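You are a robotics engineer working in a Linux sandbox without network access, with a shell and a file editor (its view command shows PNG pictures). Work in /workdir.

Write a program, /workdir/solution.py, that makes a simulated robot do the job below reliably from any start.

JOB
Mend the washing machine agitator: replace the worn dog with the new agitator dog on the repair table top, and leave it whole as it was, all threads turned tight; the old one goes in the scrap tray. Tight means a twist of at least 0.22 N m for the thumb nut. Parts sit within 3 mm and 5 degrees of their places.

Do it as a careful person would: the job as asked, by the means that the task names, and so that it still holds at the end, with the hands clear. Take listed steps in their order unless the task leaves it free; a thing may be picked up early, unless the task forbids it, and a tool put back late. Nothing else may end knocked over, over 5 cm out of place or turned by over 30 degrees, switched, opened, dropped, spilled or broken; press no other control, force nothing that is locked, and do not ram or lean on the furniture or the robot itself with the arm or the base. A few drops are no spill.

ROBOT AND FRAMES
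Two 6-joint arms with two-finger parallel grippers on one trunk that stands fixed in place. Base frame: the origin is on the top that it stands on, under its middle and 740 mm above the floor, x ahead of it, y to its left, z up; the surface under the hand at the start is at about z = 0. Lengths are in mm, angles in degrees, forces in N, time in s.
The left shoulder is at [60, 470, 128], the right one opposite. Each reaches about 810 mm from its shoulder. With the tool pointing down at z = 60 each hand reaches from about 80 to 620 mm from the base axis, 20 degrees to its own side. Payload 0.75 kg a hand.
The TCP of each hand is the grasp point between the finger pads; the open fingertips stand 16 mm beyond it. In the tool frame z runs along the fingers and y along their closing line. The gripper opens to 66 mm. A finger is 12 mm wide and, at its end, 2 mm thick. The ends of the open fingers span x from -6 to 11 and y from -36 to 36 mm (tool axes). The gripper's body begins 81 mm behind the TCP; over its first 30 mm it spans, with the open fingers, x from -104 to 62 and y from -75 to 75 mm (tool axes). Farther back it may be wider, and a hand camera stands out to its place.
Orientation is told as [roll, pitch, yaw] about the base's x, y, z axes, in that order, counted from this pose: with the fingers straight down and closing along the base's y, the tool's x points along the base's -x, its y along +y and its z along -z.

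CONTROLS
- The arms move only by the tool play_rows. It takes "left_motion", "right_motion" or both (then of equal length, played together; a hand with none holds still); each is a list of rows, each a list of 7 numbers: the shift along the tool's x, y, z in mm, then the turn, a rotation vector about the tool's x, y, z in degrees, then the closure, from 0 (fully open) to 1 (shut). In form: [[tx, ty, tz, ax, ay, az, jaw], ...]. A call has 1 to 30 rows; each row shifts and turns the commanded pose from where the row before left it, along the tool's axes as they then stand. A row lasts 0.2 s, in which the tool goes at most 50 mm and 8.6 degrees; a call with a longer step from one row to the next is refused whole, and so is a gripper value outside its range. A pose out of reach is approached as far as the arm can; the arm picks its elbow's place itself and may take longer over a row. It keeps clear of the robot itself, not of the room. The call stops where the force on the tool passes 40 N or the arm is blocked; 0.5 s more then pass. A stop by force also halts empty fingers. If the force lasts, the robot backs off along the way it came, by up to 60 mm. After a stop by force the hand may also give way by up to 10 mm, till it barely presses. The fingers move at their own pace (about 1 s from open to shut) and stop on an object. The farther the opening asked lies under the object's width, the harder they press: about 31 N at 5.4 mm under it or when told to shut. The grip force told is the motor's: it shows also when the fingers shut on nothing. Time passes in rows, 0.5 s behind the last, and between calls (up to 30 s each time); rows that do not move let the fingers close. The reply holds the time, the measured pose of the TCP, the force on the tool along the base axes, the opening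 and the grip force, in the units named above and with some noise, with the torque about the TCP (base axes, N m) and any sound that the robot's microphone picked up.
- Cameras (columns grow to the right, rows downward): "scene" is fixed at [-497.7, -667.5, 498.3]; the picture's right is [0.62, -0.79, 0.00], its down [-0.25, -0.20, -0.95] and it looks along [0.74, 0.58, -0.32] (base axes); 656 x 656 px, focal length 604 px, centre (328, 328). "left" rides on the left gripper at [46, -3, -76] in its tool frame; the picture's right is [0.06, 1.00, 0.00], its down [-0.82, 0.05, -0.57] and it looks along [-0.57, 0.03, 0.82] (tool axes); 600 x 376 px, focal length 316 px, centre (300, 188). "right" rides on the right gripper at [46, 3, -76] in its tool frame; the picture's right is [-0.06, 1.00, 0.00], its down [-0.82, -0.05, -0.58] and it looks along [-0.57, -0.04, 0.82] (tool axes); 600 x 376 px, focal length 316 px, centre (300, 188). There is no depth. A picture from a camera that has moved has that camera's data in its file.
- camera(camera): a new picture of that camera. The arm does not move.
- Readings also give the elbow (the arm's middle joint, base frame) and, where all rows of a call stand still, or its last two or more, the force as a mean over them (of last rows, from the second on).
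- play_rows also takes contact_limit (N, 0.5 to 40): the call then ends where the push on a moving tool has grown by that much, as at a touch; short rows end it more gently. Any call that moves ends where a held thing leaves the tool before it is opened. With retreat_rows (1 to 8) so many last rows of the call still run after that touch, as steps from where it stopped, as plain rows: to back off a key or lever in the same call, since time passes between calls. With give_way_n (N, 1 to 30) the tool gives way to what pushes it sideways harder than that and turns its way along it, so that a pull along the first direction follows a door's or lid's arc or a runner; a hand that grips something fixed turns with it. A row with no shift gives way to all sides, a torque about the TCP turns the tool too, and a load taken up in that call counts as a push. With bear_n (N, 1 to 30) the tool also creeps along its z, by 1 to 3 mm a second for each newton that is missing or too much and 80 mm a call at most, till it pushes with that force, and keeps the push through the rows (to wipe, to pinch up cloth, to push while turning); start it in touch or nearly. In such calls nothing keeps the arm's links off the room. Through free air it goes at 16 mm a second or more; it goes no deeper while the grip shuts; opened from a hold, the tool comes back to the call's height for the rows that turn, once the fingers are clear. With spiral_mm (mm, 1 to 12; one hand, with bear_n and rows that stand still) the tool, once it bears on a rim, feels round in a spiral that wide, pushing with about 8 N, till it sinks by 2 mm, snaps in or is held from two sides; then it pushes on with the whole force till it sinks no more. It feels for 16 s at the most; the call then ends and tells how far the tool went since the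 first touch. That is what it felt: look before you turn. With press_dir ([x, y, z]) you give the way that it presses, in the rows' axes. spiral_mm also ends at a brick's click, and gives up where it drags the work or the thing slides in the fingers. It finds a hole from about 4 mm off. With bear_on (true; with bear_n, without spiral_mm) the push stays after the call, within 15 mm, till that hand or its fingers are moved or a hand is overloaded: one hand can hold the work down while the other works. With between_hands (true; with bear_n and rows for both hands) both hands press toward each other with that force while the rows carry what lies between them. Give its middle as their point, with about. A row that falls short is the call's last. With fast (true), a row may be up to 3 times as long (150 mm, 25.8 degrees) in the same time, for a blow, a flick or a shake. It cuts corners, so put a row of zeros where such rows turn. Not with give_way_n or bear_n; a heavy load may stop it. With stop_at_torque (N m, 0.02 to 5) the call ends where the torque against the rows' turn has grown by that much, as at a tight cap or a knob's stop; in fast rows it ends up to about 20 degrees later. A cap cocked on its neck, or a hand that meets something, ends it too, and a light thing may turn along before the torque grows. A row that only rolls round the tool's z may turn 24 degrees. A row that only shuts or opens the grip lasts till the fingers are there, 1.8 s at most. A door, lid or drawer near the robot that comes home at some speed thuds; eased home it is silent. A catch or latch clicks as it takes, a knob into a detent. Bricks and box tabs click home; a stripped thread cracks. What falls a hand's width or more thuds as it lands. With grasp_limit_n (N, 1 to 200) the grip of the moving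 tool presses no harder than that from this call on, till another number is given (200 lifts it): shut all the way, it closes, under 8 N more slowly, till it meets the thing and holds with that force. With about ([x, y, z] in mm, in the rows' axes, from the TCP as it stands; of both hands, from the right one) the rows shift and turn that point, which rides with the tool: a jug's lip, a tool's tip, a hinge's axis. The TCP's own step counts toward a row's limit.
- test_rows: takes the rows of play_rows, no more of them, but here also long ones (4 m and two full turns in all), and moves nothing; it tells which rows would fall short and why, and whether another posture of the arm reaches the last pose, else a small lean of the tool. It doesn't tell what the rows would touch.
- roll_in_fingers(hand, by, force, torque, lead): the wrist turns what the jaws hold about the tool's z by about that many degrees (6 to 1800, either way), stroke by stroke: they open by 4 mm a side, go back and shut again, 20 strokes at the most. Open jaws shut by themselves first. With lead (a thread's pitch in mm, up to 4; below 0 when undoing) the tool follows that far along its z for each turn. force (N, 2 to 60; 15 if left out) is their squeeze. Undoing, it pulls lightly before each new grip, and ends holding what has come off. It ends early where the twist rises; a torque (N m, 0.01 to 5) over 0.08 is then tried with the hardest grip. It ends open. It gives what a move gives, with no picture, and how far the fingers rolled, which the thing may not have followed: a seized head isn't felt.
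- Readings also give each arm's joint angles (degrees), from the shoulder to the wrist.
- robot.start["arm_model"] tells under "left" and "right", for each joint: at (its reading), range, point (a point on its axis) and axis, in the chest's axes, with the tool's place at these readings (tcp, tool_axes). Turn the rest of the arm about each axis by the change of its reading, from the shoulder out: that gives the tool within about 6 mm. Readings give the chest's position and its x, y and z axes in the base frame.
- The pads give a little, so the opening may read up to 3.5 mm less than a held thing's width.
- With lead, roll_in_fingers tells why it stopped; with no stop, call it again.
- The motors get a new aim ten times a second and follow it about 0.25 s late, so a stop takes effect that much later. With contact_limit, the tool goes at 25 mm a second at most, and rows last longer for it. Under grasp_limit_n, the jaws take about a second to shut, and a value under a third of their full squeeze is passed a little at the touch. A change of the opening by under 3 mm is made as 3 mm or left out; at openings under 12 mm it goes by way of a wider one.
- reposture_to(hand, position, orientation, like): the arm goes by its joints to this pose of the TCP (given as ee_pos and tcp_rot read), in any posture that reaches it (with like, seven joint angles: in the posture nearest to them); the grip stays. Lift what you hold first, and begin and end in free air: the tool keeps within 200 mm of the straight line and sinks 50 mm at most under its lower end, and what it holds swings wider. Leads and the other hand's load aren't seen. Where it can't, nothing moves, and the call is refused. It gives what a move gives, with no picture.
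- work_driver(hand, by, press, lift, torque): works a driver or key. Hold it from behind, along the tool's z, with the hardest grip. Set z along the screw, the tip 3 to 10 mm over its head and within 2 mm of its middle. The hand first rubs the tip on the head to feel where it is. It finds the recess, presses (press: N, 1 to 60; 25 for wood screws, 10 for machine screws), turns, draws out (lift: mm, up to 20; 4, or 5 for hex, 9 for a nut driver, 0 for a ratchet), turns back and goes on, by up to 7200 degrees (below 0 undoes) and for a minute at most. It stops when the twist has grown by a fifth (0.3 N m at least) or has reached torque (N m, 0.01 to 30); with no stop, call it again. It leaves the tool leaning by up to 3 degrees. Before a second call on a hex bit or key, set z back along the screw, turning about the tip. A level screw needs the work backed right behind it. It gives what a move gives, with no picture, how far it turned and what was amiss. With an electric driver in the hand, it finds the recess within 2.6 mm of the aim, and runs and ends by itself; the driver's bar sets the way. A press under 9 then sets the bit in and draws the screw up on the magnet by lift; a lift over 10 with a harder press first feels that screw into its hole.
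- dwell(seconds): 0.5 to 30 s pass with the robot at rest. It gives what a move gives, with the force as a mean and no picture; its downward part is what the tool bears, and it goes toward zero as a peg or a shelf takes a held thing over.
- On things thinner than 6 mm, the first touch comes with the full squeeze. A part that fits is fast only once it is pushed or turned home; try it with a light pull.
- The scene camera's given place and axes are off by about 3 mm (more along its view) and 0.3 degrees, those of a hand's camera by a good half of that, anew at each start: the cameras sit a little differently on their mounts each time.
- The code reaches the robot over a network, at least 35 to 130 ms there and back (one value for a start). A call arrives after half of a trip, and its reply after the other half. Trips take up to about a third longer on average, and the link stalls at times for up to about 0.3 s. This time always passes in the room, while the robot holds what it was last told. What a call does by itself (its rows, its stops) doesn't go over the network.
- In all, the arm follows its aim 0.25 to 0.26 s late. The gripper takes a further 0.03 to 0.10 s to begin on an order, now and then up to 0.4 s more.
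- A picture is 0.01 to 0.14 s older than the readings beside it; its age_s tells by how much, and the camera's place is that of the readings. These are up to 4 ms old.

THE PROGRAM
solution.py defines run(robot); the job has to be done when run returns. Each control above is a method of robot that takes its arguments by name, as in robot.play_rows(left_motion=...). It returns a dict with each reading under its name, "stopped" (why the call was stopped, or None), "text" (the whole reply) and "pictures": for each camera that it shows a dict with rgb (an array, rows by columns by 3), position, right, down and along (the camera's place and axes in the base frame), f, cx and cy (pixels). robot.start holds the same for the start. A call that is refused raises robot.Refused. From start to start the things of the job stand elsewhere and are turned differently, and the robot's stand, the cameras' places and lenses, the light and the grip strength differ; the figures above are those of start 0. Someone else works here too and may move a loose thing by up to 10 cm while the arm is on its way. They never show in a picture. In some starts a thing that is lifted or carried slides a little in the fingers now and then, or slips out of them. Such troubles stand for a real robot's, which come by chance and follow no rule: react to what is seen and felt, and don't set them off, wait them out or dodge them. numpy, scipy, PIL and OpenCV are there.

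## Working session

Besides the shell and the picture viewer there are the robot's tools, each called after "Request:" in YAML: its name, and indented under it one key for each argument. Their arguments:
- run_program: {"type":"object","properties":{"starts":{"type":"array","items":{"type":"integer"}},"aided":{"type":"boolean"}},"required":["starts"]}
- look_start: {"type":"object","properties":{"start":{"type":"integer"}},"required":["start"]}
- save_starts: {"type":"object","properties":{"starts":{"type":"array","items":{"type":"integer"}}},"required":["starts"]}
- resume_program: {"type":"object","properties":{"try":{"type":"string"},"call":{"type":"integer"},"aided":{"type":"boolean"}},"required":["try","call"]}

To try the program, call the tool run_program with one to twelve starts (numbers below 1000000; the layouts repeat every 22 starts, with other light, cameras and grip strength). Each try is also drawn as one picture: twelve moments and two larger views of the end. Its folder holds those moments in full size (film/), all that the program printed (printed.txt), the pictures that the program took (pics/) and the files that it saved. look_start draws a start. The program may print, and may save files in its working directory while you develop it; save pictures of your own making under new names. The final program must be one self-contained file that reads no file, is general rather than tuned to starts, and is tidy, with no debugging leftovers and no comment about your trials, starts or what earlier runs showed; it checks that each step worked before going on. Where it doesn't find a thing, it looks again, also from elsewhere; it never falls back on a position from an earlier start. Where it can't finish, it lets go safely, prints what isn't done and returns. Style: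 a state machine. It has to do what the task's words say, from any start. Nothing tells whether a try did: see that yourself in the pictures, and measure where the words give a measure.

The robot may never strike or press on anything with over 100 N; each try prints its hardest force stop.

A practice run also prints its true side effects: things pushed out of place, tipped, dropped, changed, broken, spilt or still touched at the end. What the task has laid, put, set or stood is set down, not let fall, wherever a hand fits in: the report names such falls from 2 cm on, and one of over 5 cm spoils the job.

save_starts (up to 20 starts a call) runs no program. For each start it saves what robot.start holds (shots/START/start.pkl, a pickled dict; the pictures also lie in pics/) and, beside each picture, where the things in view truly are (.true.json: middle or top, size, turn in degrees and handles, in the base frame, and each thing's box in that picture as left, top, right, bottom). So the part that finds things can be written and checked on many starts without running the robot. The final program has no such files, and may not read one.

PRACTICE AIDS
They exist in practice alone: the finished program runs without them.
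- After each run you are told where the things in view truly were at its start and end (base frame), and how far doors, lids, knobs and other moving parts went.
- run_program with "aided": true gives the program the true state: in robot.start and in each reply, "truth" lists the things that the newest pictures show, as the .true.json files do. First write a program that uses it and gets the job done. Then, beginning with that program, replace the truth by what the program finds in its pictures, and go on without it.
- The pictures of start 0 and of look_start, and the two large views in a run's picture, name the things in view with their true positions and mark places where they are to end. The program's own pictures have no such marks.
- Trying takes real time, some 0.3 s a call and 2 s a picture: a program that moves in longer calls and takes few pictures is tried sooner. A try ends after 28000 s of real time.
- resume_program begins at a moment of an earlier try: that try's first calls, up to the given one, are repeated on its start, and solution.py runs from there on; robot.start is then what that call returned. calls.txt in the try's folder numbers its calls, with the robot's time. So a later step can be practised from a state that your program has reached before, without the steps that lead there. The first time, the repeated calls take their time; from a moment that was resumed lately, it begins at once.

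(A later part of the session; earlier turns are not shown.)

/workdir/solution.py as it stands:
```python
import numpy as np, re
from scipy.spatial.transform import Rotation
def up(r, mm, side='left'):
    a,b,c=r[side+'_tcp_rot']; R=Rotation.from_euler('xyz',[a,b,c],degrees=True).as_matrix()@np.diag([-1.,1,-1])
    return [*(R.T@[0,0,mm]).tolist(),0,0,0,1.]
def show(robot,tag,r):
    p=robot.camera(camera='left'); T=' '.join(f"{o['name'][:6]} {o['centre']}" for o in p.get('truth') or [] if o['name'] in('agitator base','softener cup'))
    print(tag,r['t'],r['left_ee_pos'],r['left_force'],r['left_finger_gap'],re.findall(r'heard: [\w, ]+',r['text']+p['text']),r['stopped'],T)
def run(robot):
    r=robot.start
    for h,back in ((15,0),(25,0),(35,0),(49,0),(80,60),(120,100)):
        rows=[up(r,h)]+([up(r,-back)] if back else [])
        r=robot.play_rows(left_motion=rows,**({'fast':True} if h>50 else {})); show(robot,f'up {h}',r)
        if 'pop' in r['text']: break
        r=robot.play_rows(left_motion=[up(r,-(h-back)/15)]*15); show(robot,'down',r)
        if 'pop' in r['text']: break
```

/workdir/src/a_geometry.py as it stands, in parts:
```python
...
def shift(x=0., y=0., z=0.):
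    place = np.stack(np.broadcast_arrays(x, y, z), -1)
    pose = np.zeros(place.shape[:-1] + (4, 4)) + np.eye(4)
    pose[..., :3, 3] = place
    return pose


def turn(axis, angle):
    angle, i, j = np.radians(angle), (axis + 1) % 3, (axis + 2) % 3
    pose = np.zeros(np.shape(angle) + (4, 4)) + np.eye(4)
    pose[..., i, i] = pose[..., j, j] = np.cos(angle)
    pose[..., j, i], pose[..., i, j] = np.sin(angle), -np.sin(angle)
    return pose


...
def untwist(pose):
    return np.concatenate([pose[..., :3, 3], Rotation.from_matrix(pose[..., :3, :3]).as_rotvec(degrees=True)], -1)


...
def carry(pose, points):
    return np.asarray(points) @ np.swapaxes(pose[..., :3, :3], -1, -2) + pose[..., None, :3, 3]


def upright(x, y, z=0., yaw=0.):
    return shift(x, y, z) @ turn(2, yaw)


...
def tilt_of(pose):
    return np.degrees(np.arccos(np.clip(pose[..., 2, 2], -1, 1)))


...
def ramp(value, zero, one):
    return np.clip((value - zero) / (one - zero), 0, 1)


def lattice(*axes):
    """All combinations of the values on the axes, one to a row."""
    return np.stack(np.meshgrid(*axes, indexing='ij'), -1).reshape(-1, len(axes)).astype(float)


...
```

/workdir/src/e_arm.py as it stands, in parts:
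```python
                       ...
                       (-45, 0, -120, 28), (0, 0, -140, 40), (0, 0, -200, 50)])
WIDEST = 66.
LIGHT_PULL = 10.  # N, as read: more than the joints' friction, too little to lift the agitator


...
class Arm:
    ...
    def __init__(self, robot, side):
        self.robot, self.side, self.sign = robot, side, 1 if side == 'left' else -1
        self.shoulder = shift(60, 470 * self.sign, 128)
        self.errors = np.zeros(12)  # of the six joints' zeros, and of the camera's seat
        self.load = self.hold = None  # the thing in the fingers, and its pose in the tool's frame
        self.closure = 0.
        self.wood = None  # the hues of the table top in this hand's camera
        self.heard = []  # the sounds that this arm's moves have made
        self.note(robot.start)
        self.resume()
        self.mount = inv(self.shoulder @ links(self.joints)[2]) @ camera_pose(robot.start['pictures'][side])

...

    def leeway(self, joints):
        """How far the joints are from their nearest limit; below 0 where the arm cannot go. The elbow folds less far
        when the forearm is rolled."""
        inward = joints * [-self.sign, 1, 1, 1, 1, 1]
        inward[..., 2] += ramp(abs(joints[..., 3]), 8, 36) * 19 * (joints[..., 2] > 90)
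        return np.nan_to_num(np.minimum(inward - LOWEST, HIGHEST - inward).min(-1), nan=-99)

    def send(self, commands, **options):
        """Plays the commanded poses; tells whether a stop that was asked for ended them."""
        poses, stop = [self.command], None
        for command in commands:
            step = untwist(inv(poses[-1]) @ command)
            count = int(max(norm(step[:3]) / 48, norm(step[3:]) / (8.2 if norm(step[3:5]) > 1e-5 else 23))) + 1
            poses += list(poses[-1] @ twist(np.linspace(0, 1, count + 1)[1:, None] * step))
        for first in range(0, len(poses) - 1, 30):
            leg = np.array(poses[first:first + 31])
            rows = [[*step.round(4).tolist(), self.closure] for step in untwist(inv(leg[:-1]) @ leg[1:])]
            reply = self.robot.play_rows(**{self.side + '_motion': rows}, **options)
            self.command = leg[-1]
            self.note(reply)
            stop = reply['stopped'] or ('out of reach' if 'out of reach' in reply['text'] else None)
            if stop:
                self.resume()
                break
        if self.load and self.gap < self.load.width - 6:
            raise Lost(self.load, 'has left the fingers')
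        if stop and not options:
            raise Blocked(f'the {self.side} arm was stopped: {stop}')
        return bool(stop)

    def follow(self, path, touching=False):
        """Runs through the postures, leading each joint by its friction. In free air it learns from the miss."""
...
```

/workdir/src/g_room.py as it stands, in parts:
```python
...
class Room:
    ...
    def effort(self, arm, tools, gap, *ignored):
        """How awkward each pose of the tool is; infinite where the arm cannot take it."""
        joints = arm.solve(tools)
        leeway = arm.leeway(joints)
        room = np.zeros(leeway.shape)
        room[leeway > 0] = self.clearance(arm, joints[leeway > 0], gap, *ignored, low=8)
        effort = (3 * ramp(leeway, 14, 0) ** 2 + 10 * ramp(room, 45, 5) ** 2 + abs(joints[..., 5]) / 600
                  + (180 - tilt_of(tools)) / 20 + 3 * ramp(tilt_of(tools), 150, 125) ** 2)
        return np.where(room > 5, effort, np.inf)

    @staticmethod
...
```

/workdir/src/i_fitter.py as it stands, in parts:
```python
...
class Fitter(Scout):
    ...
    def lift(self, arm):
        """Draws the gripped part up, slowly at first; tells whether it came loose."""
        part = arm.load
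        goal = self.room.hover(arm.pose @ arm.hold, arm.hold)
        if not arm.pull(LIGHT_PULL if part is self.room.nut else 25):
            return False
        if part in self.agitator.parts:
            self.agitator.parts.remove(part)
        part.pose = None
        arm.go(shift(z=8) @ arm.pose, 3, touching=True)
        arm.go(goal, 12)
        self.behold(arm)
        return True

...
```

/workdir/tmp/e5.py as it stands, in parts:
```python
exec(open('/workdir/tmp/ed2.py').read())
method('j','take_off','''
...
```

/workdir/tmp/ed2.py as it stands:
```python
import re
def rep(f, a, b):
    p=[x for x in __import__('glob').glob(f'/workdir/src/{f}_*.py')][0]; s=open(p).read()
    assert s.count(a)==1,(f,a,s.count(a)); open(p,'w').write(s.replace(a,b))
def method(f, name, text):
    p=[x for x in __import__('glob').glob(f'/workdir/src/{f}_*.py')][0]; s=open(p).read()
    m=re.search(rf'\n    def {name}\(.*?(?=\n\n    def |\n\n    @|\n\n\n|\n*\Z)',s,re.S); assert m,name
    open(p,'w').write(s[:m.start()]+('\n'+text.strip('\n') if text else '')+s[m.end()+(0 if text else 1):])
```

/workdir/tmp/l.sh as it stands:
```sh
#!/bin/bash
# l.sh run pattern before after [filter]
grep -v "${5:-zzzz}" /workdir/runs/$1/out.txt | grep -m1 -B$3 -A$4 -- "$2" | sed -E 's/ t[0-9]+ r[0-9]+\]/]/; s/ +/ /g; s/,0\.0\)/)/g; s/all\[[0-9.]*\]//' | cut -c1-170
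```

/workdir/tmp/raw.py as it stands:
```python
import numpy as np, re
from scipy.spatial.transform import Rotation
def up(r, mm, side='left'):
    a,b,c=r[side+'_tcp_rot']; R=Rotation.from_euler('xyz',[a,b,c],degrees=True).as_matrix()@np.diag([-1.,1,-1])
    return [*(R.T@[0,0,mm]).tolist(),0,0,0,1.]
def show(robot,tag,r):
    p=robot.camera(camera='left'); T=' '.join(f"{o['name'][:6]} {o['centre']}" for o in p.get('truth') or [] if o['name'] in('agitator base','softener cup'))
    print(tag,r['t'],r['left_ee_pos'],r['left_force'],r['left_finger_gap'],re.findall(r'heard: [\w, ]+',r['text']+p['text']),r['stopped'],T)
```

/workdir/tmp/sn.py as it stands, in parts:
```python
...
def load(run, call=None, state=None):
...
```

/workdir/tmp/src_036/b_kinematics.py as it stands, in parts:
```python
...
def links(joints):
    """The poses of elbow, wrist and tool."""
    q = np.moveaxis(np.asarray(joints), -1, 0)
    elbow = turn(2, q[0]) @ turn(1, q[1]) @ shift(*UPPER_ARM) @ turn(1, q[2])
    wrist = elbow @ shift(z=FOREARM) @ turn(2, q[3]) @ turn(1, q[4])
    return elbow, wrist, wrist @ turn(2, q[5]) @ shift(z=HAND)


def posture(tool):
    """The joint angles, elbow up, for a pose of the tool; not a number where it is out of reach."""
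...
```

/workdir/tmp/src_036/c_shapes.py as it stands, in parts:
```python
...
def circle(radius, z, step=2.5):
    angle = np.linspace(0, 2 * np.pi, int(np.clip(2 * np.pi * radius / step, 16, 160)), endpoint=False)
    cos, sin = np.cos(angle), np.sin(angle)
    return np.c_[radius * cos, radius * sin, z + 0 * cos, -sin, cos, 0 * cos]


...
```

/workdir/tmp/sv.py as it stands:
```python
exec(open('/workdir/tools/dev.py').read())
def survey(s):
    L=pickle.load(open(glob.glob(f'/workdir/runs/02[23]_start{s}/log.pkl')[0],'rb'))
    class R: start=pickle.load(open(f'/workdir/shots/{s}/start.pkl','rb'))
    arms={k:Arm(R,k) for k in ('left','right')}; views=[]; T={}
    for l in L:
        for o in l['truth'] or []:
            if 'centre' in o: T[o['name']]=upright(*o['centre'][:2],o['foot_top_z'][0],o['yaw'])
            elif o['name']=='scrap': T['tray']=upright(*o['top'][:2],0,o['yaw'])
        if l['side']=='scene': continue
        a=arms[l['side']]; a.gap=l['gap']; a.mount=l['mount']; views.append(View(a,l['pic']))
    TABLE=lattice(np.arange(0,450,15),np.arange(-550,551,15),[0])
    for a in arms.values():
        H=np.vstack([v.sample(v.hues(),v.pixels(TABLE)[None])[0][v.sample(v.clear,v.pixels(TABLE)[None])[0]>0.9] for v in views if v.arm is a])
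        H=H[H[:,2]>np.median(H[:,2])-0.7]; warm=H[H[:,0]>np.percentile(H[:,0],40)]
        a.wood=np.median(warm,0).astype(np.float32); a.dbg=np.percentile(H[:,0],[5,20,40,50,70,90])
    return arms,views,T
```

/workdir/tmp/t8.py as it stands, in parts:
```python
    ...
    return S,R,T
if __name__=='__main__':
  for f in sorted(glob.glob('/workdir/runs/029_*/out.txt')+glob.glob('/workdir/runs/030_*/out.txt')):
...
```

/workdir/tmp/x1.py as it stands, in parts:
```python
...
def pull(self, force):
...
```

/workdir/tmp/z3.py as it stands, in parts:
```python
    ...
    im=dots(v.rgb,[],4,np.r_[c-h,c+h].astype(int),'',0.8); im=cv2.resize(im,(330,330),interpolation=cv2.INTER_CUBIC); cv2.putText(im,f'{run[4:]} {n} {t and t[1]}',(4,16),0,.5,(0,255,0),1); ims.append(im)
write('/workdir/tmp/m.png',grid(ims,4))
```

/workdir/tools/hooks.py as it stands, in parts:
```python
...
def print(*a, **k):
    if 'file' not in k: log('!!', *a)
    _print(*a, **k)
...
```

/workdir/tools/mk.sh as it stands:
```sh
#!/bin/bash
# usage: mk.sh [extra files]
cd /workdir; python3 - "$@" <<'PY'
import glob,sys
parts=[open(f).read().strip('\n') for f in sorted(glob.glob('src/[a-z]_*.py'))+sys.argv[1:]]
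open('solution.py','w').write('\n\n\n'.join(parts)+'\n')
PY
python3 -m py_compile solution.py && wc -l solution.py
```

Request:
resume_program:
  try: "037_start105"
  call: 101
  aided: true

```text
start 105: the program ran to its end; ended at 225 s after 24 calls; force stops 0; side effects: ag cup is still touched; picture: runs/042_start105/film.png
truly, at the start (base frame, mm): agitator base middle [83.0, 201.0, 105.0], turned -91.0 degrees; thrust ring middle [83.0, 201.0, 57.0], turned -91.0 degrees; agitator dog middle [178.0, -128.0, 11.0], turned 33.0 degrees; auger sleeve middle [83.0, 201.0, 108.0], turned -91.0 degrees; retainer plate middle [83.0, 201.0, 166.0], turned -91.0 degrees; softener cup middle [83.0, 201.0, 198.0], turned -91.0 degrees; scrap top [226.0, 537.0, 4.0], turned -78.0 degrees; scrap tray middle [226.0, 537.0, 11.0], turned -78.0 degrees; leaflet middle [416.0, -114.0, 133.0], turned -75.0 degrees
truly, at the end (base frame, mm): agitator base middle [93.0, 199.0, 105.0], turned -92.0 degrees; thrust ring middle [93.0, 199.0, 57.0], turned -92.0 degrees; agitator dog middle [178.0, -128.0, 11.0], turned 33.0 degrees; auger sleeve middle [93.0, 199.0, 108.0], turned -92.0 degrees; retainer plate middle [93.0, 199.0, 166.0], turned -92.0 degrees; softener cup middle [93.0, 199.0, 198.0], turned -91.0 degrees; scrap top [226.0, 537.0, 4.0], turned -78.0 degrees; scrap tray middle [226.0, 537.0, 11.0], turned -78.0 degrees
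up 15 197.7 [102.5, 218.0, 225.6] [-3.0, 5.2, -17.1] 28.8 [] None agitat [85.0, 210.0, 109.0] soften [86.0, 208.0, 201.0]
down 201.3 [104.3, 213.9, 222.0] [0.7, 2.4, 2.9] 28.8 [] None agitat [88.0, 203.0, 105.0] soften [88.0, 203.0, 198.0]
up 25 202.2 [103.9, 216.4, 235.9] [-1.5, 4.0, -18.0] 28.8 [] None agitat [86.0, 209.0, 119.0] soften [87.0, 207.0, 212.0]
down 205.9 [105.4, 213.5, 222.5] [1.1, 0.3, -1.4] 28.8 [] None agitat [89.0, 203.0, 105.0] soften [89.0, 203.0, 198.0]
up 35 206.8 [104.5, 217.1, 246.0] [-1.5, 3.3, -17.6] 28.8 [] None agitat [87.0, 210.0, 129.0] soften [87.0, 208.0, 222.0]
down 210.5 [106.4, 212.2, 222.5] [3.5, -0.9, 3.5] 28.8 [] None agitat [90.0, 202.0, 105.0] soften [90.0, 202.0, 198.0]
up 49 211.4 [106.6, 215.5, 258.8] [-3.1, 4.2, -16.3] 28.8 [] None agitat [89.0, 209.0, 142.0] soften [89.0, 207.0, 235.0]
down 215.1 [107.7, 211.3, 222.5] [2.1, 1.8, 1.8] 28.5 [] None agitat [92.0, 201.0, 105.0] soften [92.0, 201.0, 198.0]
up 80 216.2 [109.6, 210.0, 238.1] [1.1, -1.4, -12.4] 28.5 [] None agitat [93.0, 202.0, 119.0] soften [93.0, 201.0, 212.0]
down 219.8 [108.1, 210.9, 222.7] [3.9, -0.6, 2.3] 28.5 [] None agitat [92.0, 200.0, 105.0] soften [92.0, 200.0, 198.0]
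up 120 220.9 [111.1, 207.2, 242.8] [1.7, -3.7, -12.9] 28.5 [] None agitat [94.0, 200.0, 123.0] soften [94.0, 198.0, 216.0]
down 224.7 [108.6, 209.9, 222.6] [3.8, -0.7, 3.0] 28.5 [] None agitat [93.0, 199.0, 105.0] soften [93.0, 199.0, 198.0]
```

```bash
cd /workdir; cat tmp/raw.py > solution.py; cat >> solution.py <<'EOF'
def spin(r,deg):
    v=up(r,deg); return [0,0,0,*v[:3],1.]
def run(robot):
    r=robot.start
    def do(tag,rows,**k):
        nonlocal r
        r=robot.play_rows(left_motion=rows,**k); show(robot,tag,r)
        if 'pop' in r['text']: raise StopIteration
    try:
        do('up5',[up(r,5)]); do('twist',[spin(r,8),spin(r,-8),spin(r,-8),spin(r,8)]); do('dn',[up(r,-5)])
        do('press',[up(r,-4)]*5); do('unpress',[up(r,20)]); do('pull',[up(r,15)]); do('dn',[up(r,-3)]*5)
        for h in (16,20,24):
            do('lift',[up(r,h)]); do('bump',[up(r,-h)])
        for i in range(4):
            do('open',[[0,0,0,0,0,0,0.2]]); do('side',[[0,(3,-6,7,-8)[i],0,0,0,0,0.2]]); do('shut',[[0,0,0,0,0,0,1.]])
    except StopIteration: pass
EOF
```

```text
(no output)
```

Request:
resume_program:
  try: "037_start105"
  call: 101
  aided: true

```text
start 105: the program ran to its end; ended at 224 s after 50 calls; force stops 0; side effects: ag cup is still touched; picture: runs/043_start105/film.png
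truly, at the start (base frame, mm): agitator base middle [83.0, 201.0, 105.0], turned -91.0 degrees; thrust ring middle [83.0, 201.0, 57.0], turned -91.0 degrees; agitator dog middle [178.0, -128.0, 11.0], turned 33.0 degrees; auger sleeve middle [83.0, 201.0, 108.0], turned -91.0 degrees; retainer plate middle [83.0, 201.0, 166.0], turned -91.0 degrees; softener cup middle [83.0, 201.0, 198.0], turned -91.0 degrees; scrap top [226.0, 537.0, 4.0], turned -78.0 degrees; scrap tray middle [226.0, 537.0, 11.0], turned -78.0 degrees; leaflet middle [416.0, -114.0, 133.0], turned -75.0 degrees
truly, at the end (base frame, mm): agitator base middle [90.0, 201.0, 105.0], turned -94.0 degrees; thrust ring middle [90.0, 201.0, 57.0], turned -94.0 degrees; agitator dog middle [178.0, -128.0, 11.0], turned 33.0 degrees; auger sleeve middle [90.0, 201.0, 108.0], turned -94.0 degrees; retainer plate middle [90.0, 201.0, 166.0], turned -94.0 degrees; softener cup middle [90.0, 201.0, 198.0], turned -93.0 degrees; scrap top [226.0, 537.0, 4.0], turned -78.0 degrees; scrap tray middle [226.0, 537.0, 11.0], turned -78.0 degrees
.7 [102.0, 212.0, 221.5] [-2.2, -0.1, -0.9] 28.8 [] None agitat [86.0, 202.0, 105.0] soften [87.0, 202.0, 198.0]
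pull 203.6 [103.9, 217.2, 226.6] [-1.8, 5.1, -18.3] 28.5 [] None agitat [88.0, 209.0, 110.0] soften [88.0, 208.0, 202.0]
dn 205.3 [106.1, 212.3, 222.4] [2.5, 0.7, 3.7] 28.5 [] None agitat [90.0, 202.0, 105.0] soften [90.0, 202.0, 198.0]
lift 206.2 [104.2, 216.4, 227.9] [-1.7, 5.1, -17.7] 28.5 [] None agitat [87.0, 208.0, 111.0] soften [88.0, 207.0, 204.0]
bump 207.1 [106.8, 211.8, 222.4] [3.4, -1.1, 2.2] 28.5 [] None agitat [91.0, 202.0, 105.0] soften [91.0, 202.0, 198.0]
lift 208.0 [105.0, 214.8, 230.8] [-1.9, 4.4, -18.0] 28.5 [] None agitat [88.0, 207.0, 114.0] soften [88.0, 206.0, 206.0]
bump 208.9 [107.0, 210.4, 222.3] [4.2, 0.8, 1.0] 28.5 [] None agitat [91.0, 201.0, 105.0] soften [91.0, 201.0, 198.0]
lift 209.8 [105.6, 213.5, 234.9] [-0.3, 4.3, -17.5] 28.5 [] None agitat [88.0, 206.0, 118.0] soften [89.0, 205.0, 211.0]
bump 210.7 [106.5, 209.9, 222.3] [3.2, -0.7, 3.4] 28.5 [] None agitat [91.0, 200.0, 105.0] soften [91.0, 200.0, 198.0]
open 211.9 [104.3, 207.0, 223.5] [1.7, -3.7, 1.8] 52.5 [] None agitat [91.0, 200.0, 105.0] soften [91.0, 200.0, 198.0]
side 213.0 [104.9, 206.6, 223.4] [-0.6, 2.1, 1.0] 52.5 [] None agitat [91.0, 200.0, 105.0] soften [91.0, 200.0, 198.0]
shut 214.3 [104.4, 206.9, 223.4] [-0.6, 2.1, 0.6] 28.5 [] None agitat [92.0, 198.0, 105.0] soften [92.0, 198.0, 198.0]
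open 215.6 [104.5, 206.7, 222.9] [-0.2, 2.3, -0.8] 52.5 [] None agitat [92.0, 198.0, 105.0] soften [92.0, 198.0, 198.0]
side 216.5 [103.3, 208.5, 223.4] [2.4, -3.7, 2.2] 52.5 [] None agitat [92.0, 198.0, 105.0] soften [92.0, 198.0, 198.0]
shut 217.8 [103.4, 208.9, 223.7] [3.0, -5.1, 2.4] 28.5 [] None agitat [91.0, 200.0, 105.0] soften [91.0, 200.0, 198.0]
open 218.9 [103.3, 209.5, 223.5] [1.0, -4.6, 1.6] 52.5 [] None agitat [91.0, 200.0, 105.0] soften [91.0, 200.0, 198.0]
side 219.8 [104.4, 206.8, 222.3] [-2.2, 3.6, -2.9] 52.5 [] None agitat [91.0, 200.0, 105.0] soften [91.0, 200.0, 198.0]
shut 221.1 [104.3, 206.4, 222.5] [-2.3, 4.3, 0.8] 28.5 [] None agitat [92.0, 198.0, 105.0] soften [92.0, 198.0, 198.0]
open 222.2 [104.5, 206.3, 222.6] [-1.7, 3.5, -2.2] 52.5 [] None agitat [92.0, 198.0, 105.0] soften [92.0, 198.0, 198.0]
side 223.1 [103.3, 209.1, 225.1] [2.0, -3.4, 1.3] 52.5 [] None agitat [92.0, 198.0, 105.0] soften [92.0, 198.0, 198.0]
shut 224.4 [103.3, 209.5, 224.8] [1.4, -4.8, 2.6] 28.5 [] None agitat [90.0, 201.0, 105.0] soften [90.0, 201.0, 198.0]
```

```bash
cd /workdir; tail -32 runs/032_start0/solution.py | cut -c1-220; grep -m3 'TEXT.*fall short' runs/032_start0/out.txt | cut -c1-500
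```

```text
    def __init__(s, r): s.r, s.Refused, s.heard, s.start = r, r.Refused, [], dict(r.start)
    def __getattr__(s, n):
        def f(**k):
            r = getattr(s.r, n)(**k); s.last = r
            for line in r['text'].split('\n'):
                if 'heard' in line or 'stopped' in line: log('   >>', line[:150]); s.heard.append(line)
            return r
        return f
def arm_from(robot, run, n):
    d = pickle.load(open(f'/workdir/runs/{run}/views.pkl', 'rb'))[n]
    robot.start['pictures'] = {d['side']: d['pic']}
    a = Arm(robot, d['side']); a.errors, a.mount, a.wood = d['errors'], d['mount'], d['wood']
    return a, d


def run(robot):
    a = Arm(robot, 'right'); seen = set()
    a.follow(a.arc(a.pose, upright(200, -280, 120, 50) @ DOWN))
    for z in (25, 150):
      for yaw in (90, 0, 180):
        log('z', z, 'yaw', yaw)
        for x in (160, 130, 100, 70, 40, 10, -20):
            row = ''
            for y in range(-300, -59, 30):
                g = shift(-60, 470, -128) @ upright(x, y, z, yaw) @ DOWN
                st = untwist(inv(a.command) @ g)
                r = robot.test_rows(right_motion=[[*map(float, st), 0.]]); t = r['text']
                ok = 'short' not in t or 'none' in t.lower() or 'no row' in t.lower()
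                k = re.sub(r'[-\d.]+', '#', t)
                if k not in seen: seen.add(k); log('   TEXT', x, y, t)
                row += f" {list(sorted(seen)).index(k) if 0 else ('.' if ok else 'P' if 'another posture' in t and 'no other' not in t else 'X')}{posture(g)[0]:4.0f}"
            log(f'{x:4d}', row)
   TEXT 130 -150 right hand would fall short: row 1 (row 1: the arm would meet the robot's body; short by 7.0 mm and 2.0 degrees; no clear posture reaches the last pose from here; it does with the tool turned by [-11.0, 11.0, 0.0] degrees about the base axes)
   TEXT 40 -120 right hand would fall short: row 1 (row 1: the arm would meet the robot's body; short by 129.0 mm and 21.0 degrees; no clear posture reaches the last pose from here)
```

```bash
cd /workdir; cat > tmp/x2.py <<'EOF'
import pickle
def run(robot):
    a = Arm(robot, 'right'); rng = np.random.default_rng(1); out = []
    a.follow(a.arc(a.pose, upright(300, -470, 200, 0) @ DOWN))
    while len(out) < 1100:
        az, r, z = rng.uniform(-58, 73), rng.uniform(90, 300), rng.uniform(15, 60)
        lean = 0 if rng.random() < 0.55 else rng.uniform(-55, 55)
        g = turn(2, az) @ upright(r, 0, z - 128, rng.uniform(0, 360)) @ turn(1, lean) @ DOWN
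        q = posture(g)
        if np.isnan(q).any() or q[2] < 138 or q[2] > 166 or abs(q[5]) > 168 or abs(q[3]) > 80 or not -58 < q[0] < 73 or not 15 < q[4] < 120: continue
        top = shift(z=130) @ g
        rows = [[*map(float, untwist(inv(a.command) @ top)), 0.3], [*map(float, untwist(inv(top) @ g)), 0.3]]
        t = robot.test_rows(right_motion=rows)['text']
        out.append((q, t))
    pickle.dump(out, open('probe.pkl', 'wb'))
    import collections; print(collections.Counter(re.sub(r'-?\d+\.\d+', '#', t) for q, t in out).most_common(8))
EOF
tools/mk.sh tmp/x2.py
```

```text
1844 solution.py
```

Request:
run_program:
  starts: [0]
  aided: true

```text
start 0: the program ran to its end; ended at 110 s after 1101 calls; force stops 0; side effects: none; picture: runs/044_start0/film.png
truly, at the start (base frame, mm): agitator base middle [199.0, -99.0, 105.0], turned -104.0 degrees; thrust ring middle [199.0, -99.0, 57.0], turned -104.0 degrees; agitator dog middle [39.0, -170.0, 11.0], turned 13.0 degrees; auger sleeve middle [199.0, -99.0, 108.0], turned -104.0 degrees; retainer plate middle [199.0, -99.0, 166.0], turned -104.0 degrees; softener cup middle [199.0, -99.0, 198.0], turned -104.0 degrees; scrap top [191.0, 164.0, 4.0], turned -56.0 degrees; leaflet middle [507.0, -301.0, 133.0], turned -91.0 degrees; washer parts box middle [530.0, 420.0, 40.0], turned -78.0 degrees
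truly, at the end (base frame, mm): agitator base middle [199.0, -99.0, 105.0], turned -104.0 degrees; thrust ring middle [199.0, -99.0, 57.0], turned -104.0 degrees; agitator dog middle [39.0, -170.0, 11.0], turned 13.0 degrees; auger sleeve middle [199.0, -99.0, 108.0], turned -104.0 degrees; retainer plate middle [199.0, -99.0, 166.0], turned -104.0 degrees; softener cup middle [199.0, -99.0, 198.0], turned -104.0 degrees; scrap top [191.0, 164.0, 4.0], turned -56.0 degrees; leaflet middle [507.0, -301.0, 133.0], turned -91.0 degrees; washer parts box middle [530.0, 420.0, 40.0], turned -78.0 degrees
[('every row is in reach', 530), ("right hand would fall short: row 2 (row 2: the arm would meet the robot's body; short by # mm and # degrees; no clear posture reaches the last pose from here)", 342), ("right hand would fall short: row 2 (row 2: the arm would meet the robot's body; short by # mm and # degrees; no clear posture reaches the last pose from here; it does with the tool turned by [#, #, #] degrees about the base axes)", 152), ('right hand would fall short: row 1, 2 (row 1: joint 6 at its end (1 is at the shoulder); short by # mm and # degrees; another posture of the arm reaches the last pose)', 41), ('right hand would fall short: row 1, 2 (row 1: joint 6 at its end (1 is at the shoulder); short by # mm and # degrees; no clear posture reaches the last pose from here)', 22), ('right hand would fall short: row 1, 2 (row 1: joint 6 at its end (1 is at the shoulder); short by # mm and # degrees; no clear posture reaches the last pose from here; it does with the tool turned by [#, #, #] degrees about the base axes)', 12), ("right hand would fall short: row 1, 2 (row 1: the arm would meet the robot's body; short by # mm and # degrees; no clear posture reaches the last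 pose from here)", 1)]
```

```bash
cd /workdir; cat > tmp/b2.py <<'EOF'
import pickle,numpy as np,cv2
exec(open('/workdir/src/a_geometry.py').read()); exec(open('/workdir/src/b_kinematics.py').read())
D=[(q,'body' in t) for q,t in pickle.load(open('/workdir/runs/044_start0/probe.pkl','rb')) if 'row 1' not in t]
Q=np.array([q for q,_ in D]); bad=np.array([b for _,b in D])
el,wr,tl=links(Q); lean=180-tilt_of(tl)
F={'j1':Q[:,0],'j2':Q[:,1],'j3':Q[:,2],'j4':Q[:,3],'j5':Q[:,4],'j6':Q[:,5],'wr':np.hypot(wr[:,0,3],wr[:,1,3]),'wz':wr[:,2,3]+128,'tr':np.hypot(tl[:,0,3],tl[:,1,3]),'tz':tl[:,2,3]+128}
if __name__=='__main__':
    im=np.full((700,1200,3),255,np.uint8)
    for k,(a,b,sel) in enumerate((('j6','j3',lean<1),('j1','j3',lean<1),('tr','tz',lean<1),('j4','j3',lean>1),('j6','j3',lean>1),('j5','j3',lean>1))):
        x,y=F[a][sel],F[b][sel]; ox,oy=k%3*400,k//3*350
        for u,v,c in zip(x,y,bad[sel]): cv2.circle(im,(int(ox+20+360*(u-x.min())/np.ptp(x)),int(oy+330-300*(v-y.min())/np.ptp(y))),2,(0,0,255) if c else (0,160,0),-1)
        cv2.putText(im,f'{a} {x.min():.0f}..{x.max():.0f} / {b} {y.min():.0f}..{y.max():.0f}',(ox+20,oy+20),0,.55,(0,0,0),1)
    cv2.imwrite('/workdir/tmp/m.png',im)
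    print(len(Q),bad.sum(),Q[bad&(lean<1),2].min(),Q[~bad&(lean<1),2].max(),Q[bad&(lean>1),2].min(),Q[~bad&(lean>1),2].max())
EOF
python3 tmp/b2.py
```

```text
1024 494 150.0265893838796 159.37762603972726 140.42032451468404 162.17845397444296
```

View /workdir/tmp/m.png

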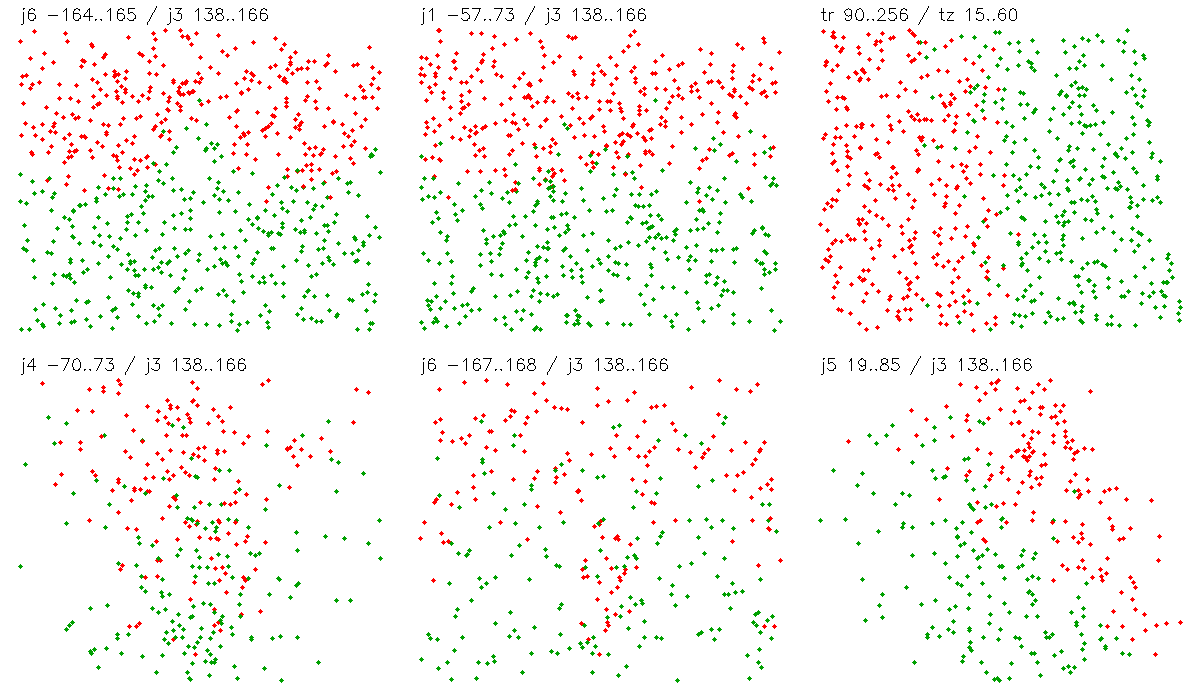

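```bash
cd /workdir; cat > tmp/b3.py <<'EOF'
__name__='x'; exec(open('/workdir/tmp/b2.py').read())
for top in (-60,-30,0,30,60,400):
  row=''
  for d in (0,30,50,65,80,100,120):
    p=(tl@shift(z=-d))[:,:3,3]; g=np.hypot(np.hypot(p[:,0],p[:,1]),(p[:,2]-top).clip(0))
    t=g[bad].max(); row+=f' d{d}: {t:.0f} lost {(g[~bad]<t).sum():3d} |'
  print(top,row)
EOF
python3 tmp/b3.py
```

```text
-60  d0: 221 lost 355 | d30: 208 lost 264 | d50: 200 lost 207 | d65: 196 lost 181 | d80: 193 lost 131 | d100: 201 lost 148 | d120: 214 lost 184 |
-30  d0: 221 lost 355 | d30: 207 lost 264 | d50: 198 lost 200 | d65: 192 lost 174 | d80: 187 lost 134 | d100: 194 lost 151 | d120: 205 lost 193 |
0  d0: 221 lost 355 | d30: 207 lost 264 | d50: 198 lost 200 | d65: 192 lost 171 | d80: 185 lost 130 | d100: 193 lost 169 | d120: 203 lost 214 |
30  d0: 221 lost 355 | d30: 207 lost 264 | d50: 198 lost 200 | d65: 192 lost 171 | d80: 185 lost 130 | d100: 193 lost 171 | d120: 203 lost 232 |
60  d0: 221 lost 355 | d30: 207 lost 264 | d50: 198 lost 200 | d65: 192 lost 171 | d80: 185 lost 130 | d100: 193 lost 171 | d120: 203 lost 233 |
400  d0: 221 lost 355 | d30: 207 lost 264 | d50: 198 lost 200 | d65: 192 lost 171 | d80: 185 lost 130 | d100: 193 lost 171 | d120: 203 lost 233 |
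```

```bash
cd /workdir; cat > tmp/b3.py <<'EOF'
__name__='x'; exec(open('/workdir/tmp/b2.py').read())
from scipy.optimize import differential_evolution
def G(v,tl=tl):
    x1,x2,y,z,top=v
    p=carry(tl,lattice([x1,x2],[-y,y],[z]))
    return np.hypot(np.hypot(p[...,0],p[...,1]),(p[...,2]-top).clip(0)).min(1)
def lost(v):
    g=G(v); return 1/(1+np.exp(np.clip((g[~bad]-g[bad].max())/2,-40,40))).clip(0).sum() if 0 else (1/(1+np.exp(np.clip((g[~bad]-g[bad].max())/2,-40,40)))).sum()
r=differential_evolution(lost,[(-110,0),(0,70),(20,90),(-140,-30),(-100,150)],seed=0,maxiter=60,popsize=12,tol=1e-3)
g=G(r.x); print(r.x.round(),g[bad].max(),(g[~bad]<g[bad].max()).sum(),'vert',(g[~bad&(lean<1)]<g[bad].max()).sum())
for v in ((-20,20,60,-85,0),(-25,25,60,-80,0),(0,0,60,-80,0),(-20,20,50,-85,0)):
    g=G(v); print(v,g[bad].max().round(),g[bad&(lean<1)].max().round(),(g[~bad]<g[bad].max()).sum())
W=(tl@shift(z=-80))[:,:3,3]; g=np.hypot(W[:,0],W[:,1])
for i in np.argsort(-g*bad)[:10]: print(g[i].round(),Q[i].round(),lean[i].round(),F['tr'][i].round(),F['tz'][i].round())
EOF
python3 tmp/b3.py
```

```text
[-44.  13.  35. -55. -86.] 150.54715980392515 82 vert 57
(-20, 20, 60, -85, 0) 166.0 126.0 330
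(-25, 25, 60, -80, 0) 160.0 122.0 314
(0, 0, 60, -80, 0) 174.0 145.0 299
(-20, 20, 50, -85, 0) 163.0 128.0 280
185.0 [ 44. -28. 159.  42.  34. 101.] 31.0 221.0 52.0
184.0 [ -1.   8. 143. -27.  71. 162.] 46.0 156.0 18.0
184.0 [ 48.  -5. 143. -24.  74. 154.] 38.0 160.0 51.0
183.0 [   2.  -23.  160.  -22.   25. -137.] 21.0 211.0 21.0
182.0 [-10. -14. 151. -16.  49. 124.] 13.0 178.0 20.0
182.0 [-23. -19. 151.   0.  48. -74.] 0.0 182.0 29.0
180.0 [ 35.  -5. 144.  26.  73.  27.] 38.0 160.0 48.0
180.0 [-21. -18. 151.  -7.  49. -67.] 6.0 178.0 28.0
179.0 [ 20.  -7. 153. -43.  58. 142.] 38.0 187.0 27.0
177.0 [ 69.  -6. 149. -29.  63. 147.] 34.0 166.0 29.0
```

```bash
cd /workdir; cat > tmp/e.py <<'EOF'
exec(open('/workdir/tmp/ed2.py').read())
method('e','leeway','''
    def leeway(self, joints):
        """How far the joints are from their nearest limit, or the palm from the shoulder's housing; below 0 where the
        arm cannot go."""
        inward = joints * [-self.sign, 1, 1, 1, 1, 1]
        palm = (links(joints)[2] @ [0, 0, -80, 1])[..., :3]
        beside = norm(np.maximum(palm + [0, 0, 30], [-np.inf, -np.inf, 0]), axis=-1) - HOUSING
        return np.nan_to_num(np.minimum(np.minimum(inward - LOWEST, HIGHEST - inward).min(-1), beside / 2), nan=-99)
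''')
rep('e','''WIDEST = 66.
''','''WIDEST = 66.
HOUSING = 186.  # how far the palm keeps from the axis of the shoulder's housing
''')
rep('e','''        self.heard = []  # the sounds that this arm's moves have made
''','''        self.heard = []  # the sounds that this arm's moves have made
        self.shunned = []  # the postures in which it was blocked
''')
rep('e','''        if stop and not options:
''','''        if stop and not options:
            self.shunned.append(self.joints)
''')
rep('g','''        return np.where(room > 5, effort, np.inf)
''','''        for blocked in arm.shunned:
            effort += 6 * ramp(norm(joints - blocked, axis=-1), 50, 10)
        return np.where(room > 5, effort, np.inf)
''')
rep('i','''        if not arm.pull(LIGHT_PULL''','''        if part is self.room.cup:  # it may be loose already, and the least dip would snap it home again
            arm.send((shift(z=6) @ arm.command)[None])
        if not arm.pull(LIGHT_PULL''')
EOF
python3 tmp/e.py; tools/mk.sh tools/hooks.py; cat tmp/pl.py; grep -A12 'STATE DOG_IN' runs/037_start10[13]/out.txt | grep -A3 'approach new' | cut -c1-200;  tmp/l.sh 037_start109 'no clear way' 14 24; tmp/l.sh 037_start106 'was missed' 10 6
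```

```text
1954 solution.py
exec(open('/workdir/tmp/sv.py').read())
import time,sys
E=pickle.load(open('tmp/errors.pkl','rb'))
def setup(s):
    arms,views,T=survey(s)
    for k,a in arms.items(): a.errors=E[s][k]
    for v in views: v.place()
    r=Room(); r.agitator.pose=T['agitator base']; r.tray.pose=T['tray']; r.leaflet.pose=T['leaflet']; r.new_dog.pose=T['agitator dog']
    r.note_table(views); r.note_clutter(views)
    return list(arms.values()),views,r
def xy(p): return f"({p[0,3]:.0f},{p[1,3]:.0f},{yaw_of(p):.0f})"
runs/037_start101/out.txt-[341 t523 r868]  approach new dog 
runs/037_start101/out.txt-[342 t525 r869]   grip 32.0 -> 32.0 (150.8,-255.7,245.4|-31.1,0.2)
runs/037_start101/out.txt-[344 t530 r874]   fly right (234.4,-420.0,61.7|12.7,0.0) -> miss [-5.06  0.96  1.05] q [ 21. -25. 148.  -4.  55.   3.]
runs/037_start101/out.txt-[345 t530 r876]   sight  new dog (234.4,-420.0,-0.3|-167.3,0.0) 14.0 1.0 -> True (236.0,-419.0,0.0|-168.4,0.0) T(240,-414,0|-165,0) #68 e0.88 c0.83 all[0.88, 0.44, 0.57, 0.53
--
runs/037_start103/out.txt-[418 t627 r1032]  approach new dog 
runs/037_start103/out.txt-[419 t629 r1034]   grip 32.0 -> 32.0 (227.2,-90.8,245.8|-25.9,0.1)
runs/037_start103/out.txt-[421 t635 r1040]   fly right (240.1,-400.7,61.5|-134.4,0.0) -> miss [-2.19 -1.41  0.06] q [ 20. -22. 146.   1.  56. 152.]
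runs/037_start103/out.txt-[422 t635 r1041]   sight  new dog (240.1,-400.7,-0.5|45.6,0.0) 14.0 1.0 -> True (238.6,-400.6,-1.3|45.0,0.0) T(240,-401,0|45,0) #76 e0.86 c0.81 all[0.86, 0.43, 0.39, 0.45]
[297] sight agitator (203.1,-160.7,0.9|-0.0) 14.0 1.0 -> True (203.2,-160.2,0.8|2.6) T(200,-152,0|-86,0) #59 e0.73 c0.30 
[297] sight agitator (203.2,-160.2,0.8|-177.4) 6.0 -> True (203.2,-160.1,0.5|-177.2) T(200,-152,0|-86,0) #59 e0.74 c0.54 all[0.74, 0.74]
[297] approach worn dog 
[298] grip 32.0 -> 32.0 (195.6,-174.7,256.6|65.0,0.4)
[299] fly right (175.9,-161.4,249.0|2.8) -> miss [ 2. 0.83 -0.12] q [69. -5. 92. 5. 93. 68.]
[300] sight agitator (203.2,-160.1,0.5|-177.2) 14.0 1.0 -> True (203.3,-160.4,0.1|-176.9) T(200,-152,0|-86,0) #60 e0.67 c0.60 
[302] settle (176.0,-161.9,167.1|3.1) 1.5 3.0 -> [ 0.55 0.16 -0.41 -0.39 0.34 -0.1 ]
[306] lower (176.0,-161.9,139.1|3.1) 7.0 -> 1.0 at (176.2,-162.4,140.1|3.2,0.5) F 1.5
[307] sight agitator (203.3,-160.4,0.1|-176.9) 14.0 0.0 -> True (203.6,-160.6,0.2|-176.7) T(200,-152,0|-86,0) #61 e0.63 c0.24 all[0.63, 0.63]
[307] settle (176.3,-162.2,139.2|3.3) 0.7 -> [-0.11 -0.23 0.83 0.39 -0.25 -0.11]
[308] grip 0.0 -> 17.2 (175.8,-163.4,138.4|3.1,0.1)
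[308] lift right
[310] pull 25.0 -> True F -4.0 (175.9,-163.6,143.5|3.1,0.2)
[313] behold worn dog change [-0.26 -1. 0.1 -0.7 -0.35 -1.07] hold [-0.79 -1. 26.26] (177.5,-163.2,221.5|-176.1,0.9) T(173,-155,222|-175,0) #62 e0.82 c0.39 
[313] !! While trying to put the worn dog in the scrap tray: there is no clear way for the right arm.
[313] recover 
[314] grip 66.0 -> 66.0 (261.1,469.8,360.3|0.2,0.4)
[315] set_down right (165.0,-325.0,0.0|-0.0)
[317] fly right (165.6,-326.3,61.2|178.9,0.8) -> miss [-0.33 -2.03 0.5 ] q [ 53. -26. 149. 5. 56. -124.]
[318] behold worn dog change [-0.43 -0.16 0.31 0.03 -0.47 -0.89] hold [-1.22 -1.16 26.57] (164.2,-326.9,35.2|0.8,0.5) T(165,-321,36|1,0) #63 e0.70 c0.12 
[327] lower (165.8,-326.5,11.6|178.0,1.1) 3.0 -> 14.5 at (166.3,-325.8,26.1|178.0,1.6) F 16.6
[327] release right
[329] grip 32.0 -> 32.2 (166.5,-326.6,26.7|177.9,1.7)
[331] sight worn dog (165.7,-324.1,-0.5|-0.0) 14.0 1.0 -> True (165.2,-327.6,0.4|-0.9) T(167,-319,0|0,0) #64 e0.78 c0.11 all[0.78, 0.59]
[332] grip 66.0 -> 66.0 (165.2,-327.6,60.2|177.7,1.4)
[332] locate agitator
[333] fly right (184.0,-309.3,372.3|80.0,15.0) -> miss [ 4.38 2.83 -1.26] q [ 43. -30. 90. 14. 106. -31.]
[334] sight agitator (203.6,-160.6,0.2|-176.7) 67.0 1.0 -> True (202.7,-160.0,0.1|-175.0) T(200,-152,0|-86,0) #65 e0.76 c0.55 
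[334] locate worn dog
[335] fly right (157.9,-342.9,141.6|60.0) -> miss [ 1.23 -1.66 -0.34] q [ 51. -37. 139. 5. 77. -7.]
[336] sight worn dog (165.2,-327.6,0.4|-0.9) 18.0 1.0 -> True (165.7,-326.6,-0.0|-2.9) T(167,-319,0|0,0) #66 e0.75 c0.51 all[0.75, 0.7]
[336] STATE DOG_OUT cpu 34 mem 288
[336] scrap_dog 
[336] approach worn dog 
[337] grip 32.0 -> 32.0 (159.5,-344.7,141.4|60.0,0.2)
[338] fly right (168.0,-326.8,63.2|177.1,15.0) -> miss [-1.36 -1.17 0.99] q [ 41. -17. 143. 16. 65. -139.]
[339] sight worn dog (165.7,-326.6,-0.0|-2.9) 14.0 1.0 -> True (164.8,-327.0,0.2|0.1) T(167,-319,0|0,0) #67 e0.80 c-0.19 all[0.8, 0.46]
[341] settle (167.1,-327.0,56.4|-179.9,15.0) 1.5 3.0 -> [ 0.46 1.15 0.68 0.17 -0.16 -0.16]
[346] lower (167.1,-327.0,28.4|-179.9,15.0) 7.0 -> -0.2 at (166.4,-328.2,28.2|-179.9,14.9) F 3.7
[89] slide nut (248.2,-219.6,0.0|-0.0)
[89] approach nut 
[90] grip 48.0 -> 47.8 (439.6,-97.6,105.9|60.1,0.6)
[92] fly right (211.2,-138.9,242.9|-15.0,10.0) -> miss [-0.39 0.91 -0.07] q [64. 3. 85. 2. 92. 75.]
[93] sight agitator (209.7,-138.5,-0.2|-0.0) 14.0 1.0 -> True (209.3,-138.3,-1.0|-0.0) T(211,-142,0|-57,0) #28 e0.87 c0.72 
[95] settle (210.8,-138.7,223.9|-15.0,10.0) 1.5 3.0 -> [ 0.87 -0.02 0.59 -0.1 -0.06 0.05]
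[100] lower (210.8,-138.7,195.9|-15.0,10.0) 7.0 -> -0.6 at (210.8,-138.1,195.3|-14.8,10.2) F 2.8
[101] sight agitator (209.3,-138.3,-1.0|-0.0) 14.0 0.0 -> True (208.7,-137.7,-0.9|-0.0) T(211,-142,0|-57,0) #29 e0.87 c0.70 all[0.87, 0.87]
[101] settle (210.2,-138.1,196.0|-15.0,10.0) 0.7 -> [ 0.59 0.04 -0.74 0.02 0.2 0.17]
[102] grip 0.0 -> 37.6 (210.4,-137.7,194.3|-14.9,10.3)
[102] !! While trying to slide the agitator to where a hand can work on it: the nut was missed by the fingers.
[102] recover 
[103] grip 66.0 -> 66.0 (260.8,470.2,360.7|-0.0,0.2)
[104] grip 49.6 -> 49.5 (210.7,-138.0,194.0|-14.9,10.2)
[106] grip 66.0 -> 65.5 (210.1,-139.0,252.7|-14.9,10.3)
[106] mounted nut
[107] fly right (193.6,-226.0,361.0|80.0,15.0) -> miss [-0.33 0.48 -0.2 ] q [ 61. -19. 86. -1. 98. -22.]
```

```bash
cd /workdir; cat runs/03[37]*/out.txt | grep -oE 'grip 0.0 -> [0-9.]+' | awk '{printf "%.0f\n",$4*2}' | sort -n | uniq -c | awk '{printf "%s:%s ",$2/2,$1}'; echo; awk '/STATE NUT_OFF/{p=1} /STATE RETAINER_OFF/{p=0} /STATE RETAINER_ON/{p=1} /STATE CUP_ON/{p=0} p' runs/037_start106/out.txt | grep -E 'grip 0|turn_nut|tighten|retainer.*T\(|STATE|gauge' | sed -E 's/ t[0-9]+ r[0-9]+\]/]/; s/ +/ /g; s/all\[.*//' | cut -c1-150 | tail -42
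```

```text
15:13 16.5:1 17:40 17.5:12 23:1 24:2 28:21 28.5:45 29:6 31.5:11 32:257 32.5:83 33:49 37.5:5 38:9 38.5:9 39:23 45.5:2 46:12 46.5:6 47:20 47.5:5 
[220] turn_nut right -298.9 0.0 -> False j6 -149 tq -0.14 F 0.5 (247.8,-220.7,205.1|-159.7,0.4) seat 184.5
[226] gauge nut -> 0.0 seat 184.5 T(251,-225,183|-117,0) #48 e0.60 c1.00 
[232] grip 0.0 -> 32.3 (247.3,-221.8,205.1|-98.2,0.4)
[234] turn_nut right -299.5 0.0 -> False j6 -150 tq -0.06 F 0.2 (246.6,-221.1,205.7|-158.9,0.4) seat 185.6
[526] STATE RETAINER_ON cpu 58 mem 362
[532] sight retainer (215.2,-599.2,2.6|-120.0,0.0) 14.0 1.0 -> True (215.1,-599.1,2.8|-120.0,0.0) T(224,-596,0|-95,0) #93 e0.89 c0.81 
[540] sight retainer (215.1,-599.1,2.8|-120.0,0.0) 14.0 0.0 -> True (215.4,-599.6,2.1|-120.0,0.0) T(224,-596,0|-95,0) #94 e0.83 c0.75 
[542] grip 0.0 -> 38.8 (215.0,-599.0,27.1|-59.9,0.3)
[548] behold retainer change [ 0.29 -0.77 0.51 0.44 -1.24 0. ] hold [-0.3 -0.77 25.56] (212.7,-599.1,36.3|-119.7,1.3) T(223,-597,34|-95,0) #95 e0.94 c
[551] behold retainer change [ 0.05 0. -0.04 -0.01 0.14 -0. ] hold [-0.25 -0.77 25.52] (249.1,-221.7,223.2|1.0,0.1) T(252,-224,223|26,0) #96 e0.92 c0.
[553] behold retainer change [-0. -0. 0.01 -0. -0.01 -0. ] hold [-0.25 -0.77 25.53] (247.8,-224.1,214.1|0.6,0.2) T(251,-227,214|25,0) #97 e0.94 c0.69 
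[577] gauge retainer -> -0.75 seat 156.0 T(251,-225,156|25,0) #98 e0.98 c0.78 
[577] STATE NUT_ON cpu 59 mem 362
[593] grip 0.0 -> 32.5 (340.6,-599.7,23.5|-59.9,0.2)
[619] turn_nut right 152.6 1.2 -> False j6 111 tq 0.05 F 4.6 (246.4,-222.4,203.9|-59.5,0.7) seat 184.6
[623] gauge nut -> -1.25 seat 184.6 T(251,-227,183|-50,0) #105 e0.69 c1.00 
[628] grip 0.0 -> 32.5 (247.6,-223.6,203.5|-148.7,0.3)
[630] turn_nut right 272.3 1.2 -> False j6 111 tq 0.06 F 3.8 (246.9,-223.3,202.3|-60.1,0.6) seat 182.4
[634] gauge nut -> 0.0 seat 182.4 T(251,-227,182|40,0) #106 e0.71 c1.00 
[636] grip 0.0 -> 32.5 (246.6,-224.5,202.5|-149.4,0.2)
[638] turn_nut right 271.5 1.2 -> False j6 111 tq 0.11 F 4.4 (246.8,-225.8,201.7|-60.3,0.3) seat 181.5
[642] gauge nut -> -0.25 seat 181.5 T(250,-229,181|130,0) #107 e0.70 c1.00 
[645] grip 0.0 -> 32.5 (246.2,-225.4,201.4|-149.3,0.5)
[647] turn_nut right 271.8 1.2 -> False j6 111 tq 0.09 F 0.1 (246.6,-225.6,200.3|-60.5,0.3) seat 180.3
[651] gauge nut -> 0.25 seat 180.3 T(250,-229,180|-141,0) #108 e0.69 c1.00 
[657] grip 0.0 -> 32.5 (246.2,-226.1,201.6|-149.8,0.6)
[659] turn_nut right 271.2 1.2 -> False j6 111 tq 0.11 F -0.2 (246.6,-226.5,200.9|-60.4,0.5) seat 179.6
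[663] gauge nut -> 0.0 seat 179.6 T(250,-230,179|-51,0) #109 e0.71 c1.00 
[666] grip 0.0 -> 32.6 (246.6,-225.8,201.0|-149.4,0.4)
[668] turn_nut right 271.8 1.2 -> False j6 112 tq 0.09 F 1.9 (246.4,-225.7,200.0|-60.9,0.2) seat 178.7
[672] gauge nut -> 0.0 seat 178.7 T(250,-230,178|39,0) #110 e0.68 c1.00 
[677] grip 0.0 -> 32.5 (246.5,-226.3,199.8|-150.1,0.3)
[679] turn_nut right 270.9 1.2 -> False j6 111 tq 0.1 F 2.5 (246.1,-226.5,198.4|-60.3,0.2) seat 177.7
[683] gauge nut -> 0.25 seat 177.7 T(250,-230,177|130,0) #111 e0.61 c1.00 
[684] grip 0.0 -> 32.3 (246.4,-226.4,199.4|-149.1,0.3)
[686] turn_nut right 271.8 1.2 -> False j6 111 tq 0.05 F 0.5 (245.9,-227.0,198.3|-60.3,0.3) seat 177.1
[690] gauge nut -> 0.25 seat 177.1 T(249,-231,176|-140,0) #112 e0.61 c1.00 
[696] grip 0.0 -> 32.5 (245.7,-227.5,198.9|-149.0,0.5)
[698] turn_nut right 271.8 1.2 -> True j6 19 tq -0.32 F 1.2 (245.2,-228.0,198.0|32.3,0.7) seat 176.7
[700] turn_nut right 20.0 4.0 -> False j6 37 tq 0.49 F 9.9 (245.7,-227.9,197.7|14.4,0.9) seat 176.6
[700] tighten_nut right -> True j6 37 tq 0.49 F 9.9
[704] gauge nut -> 1.5 seat 176.0 T(249,-232,175|31,0) #113 e0.70 c1.00 
```

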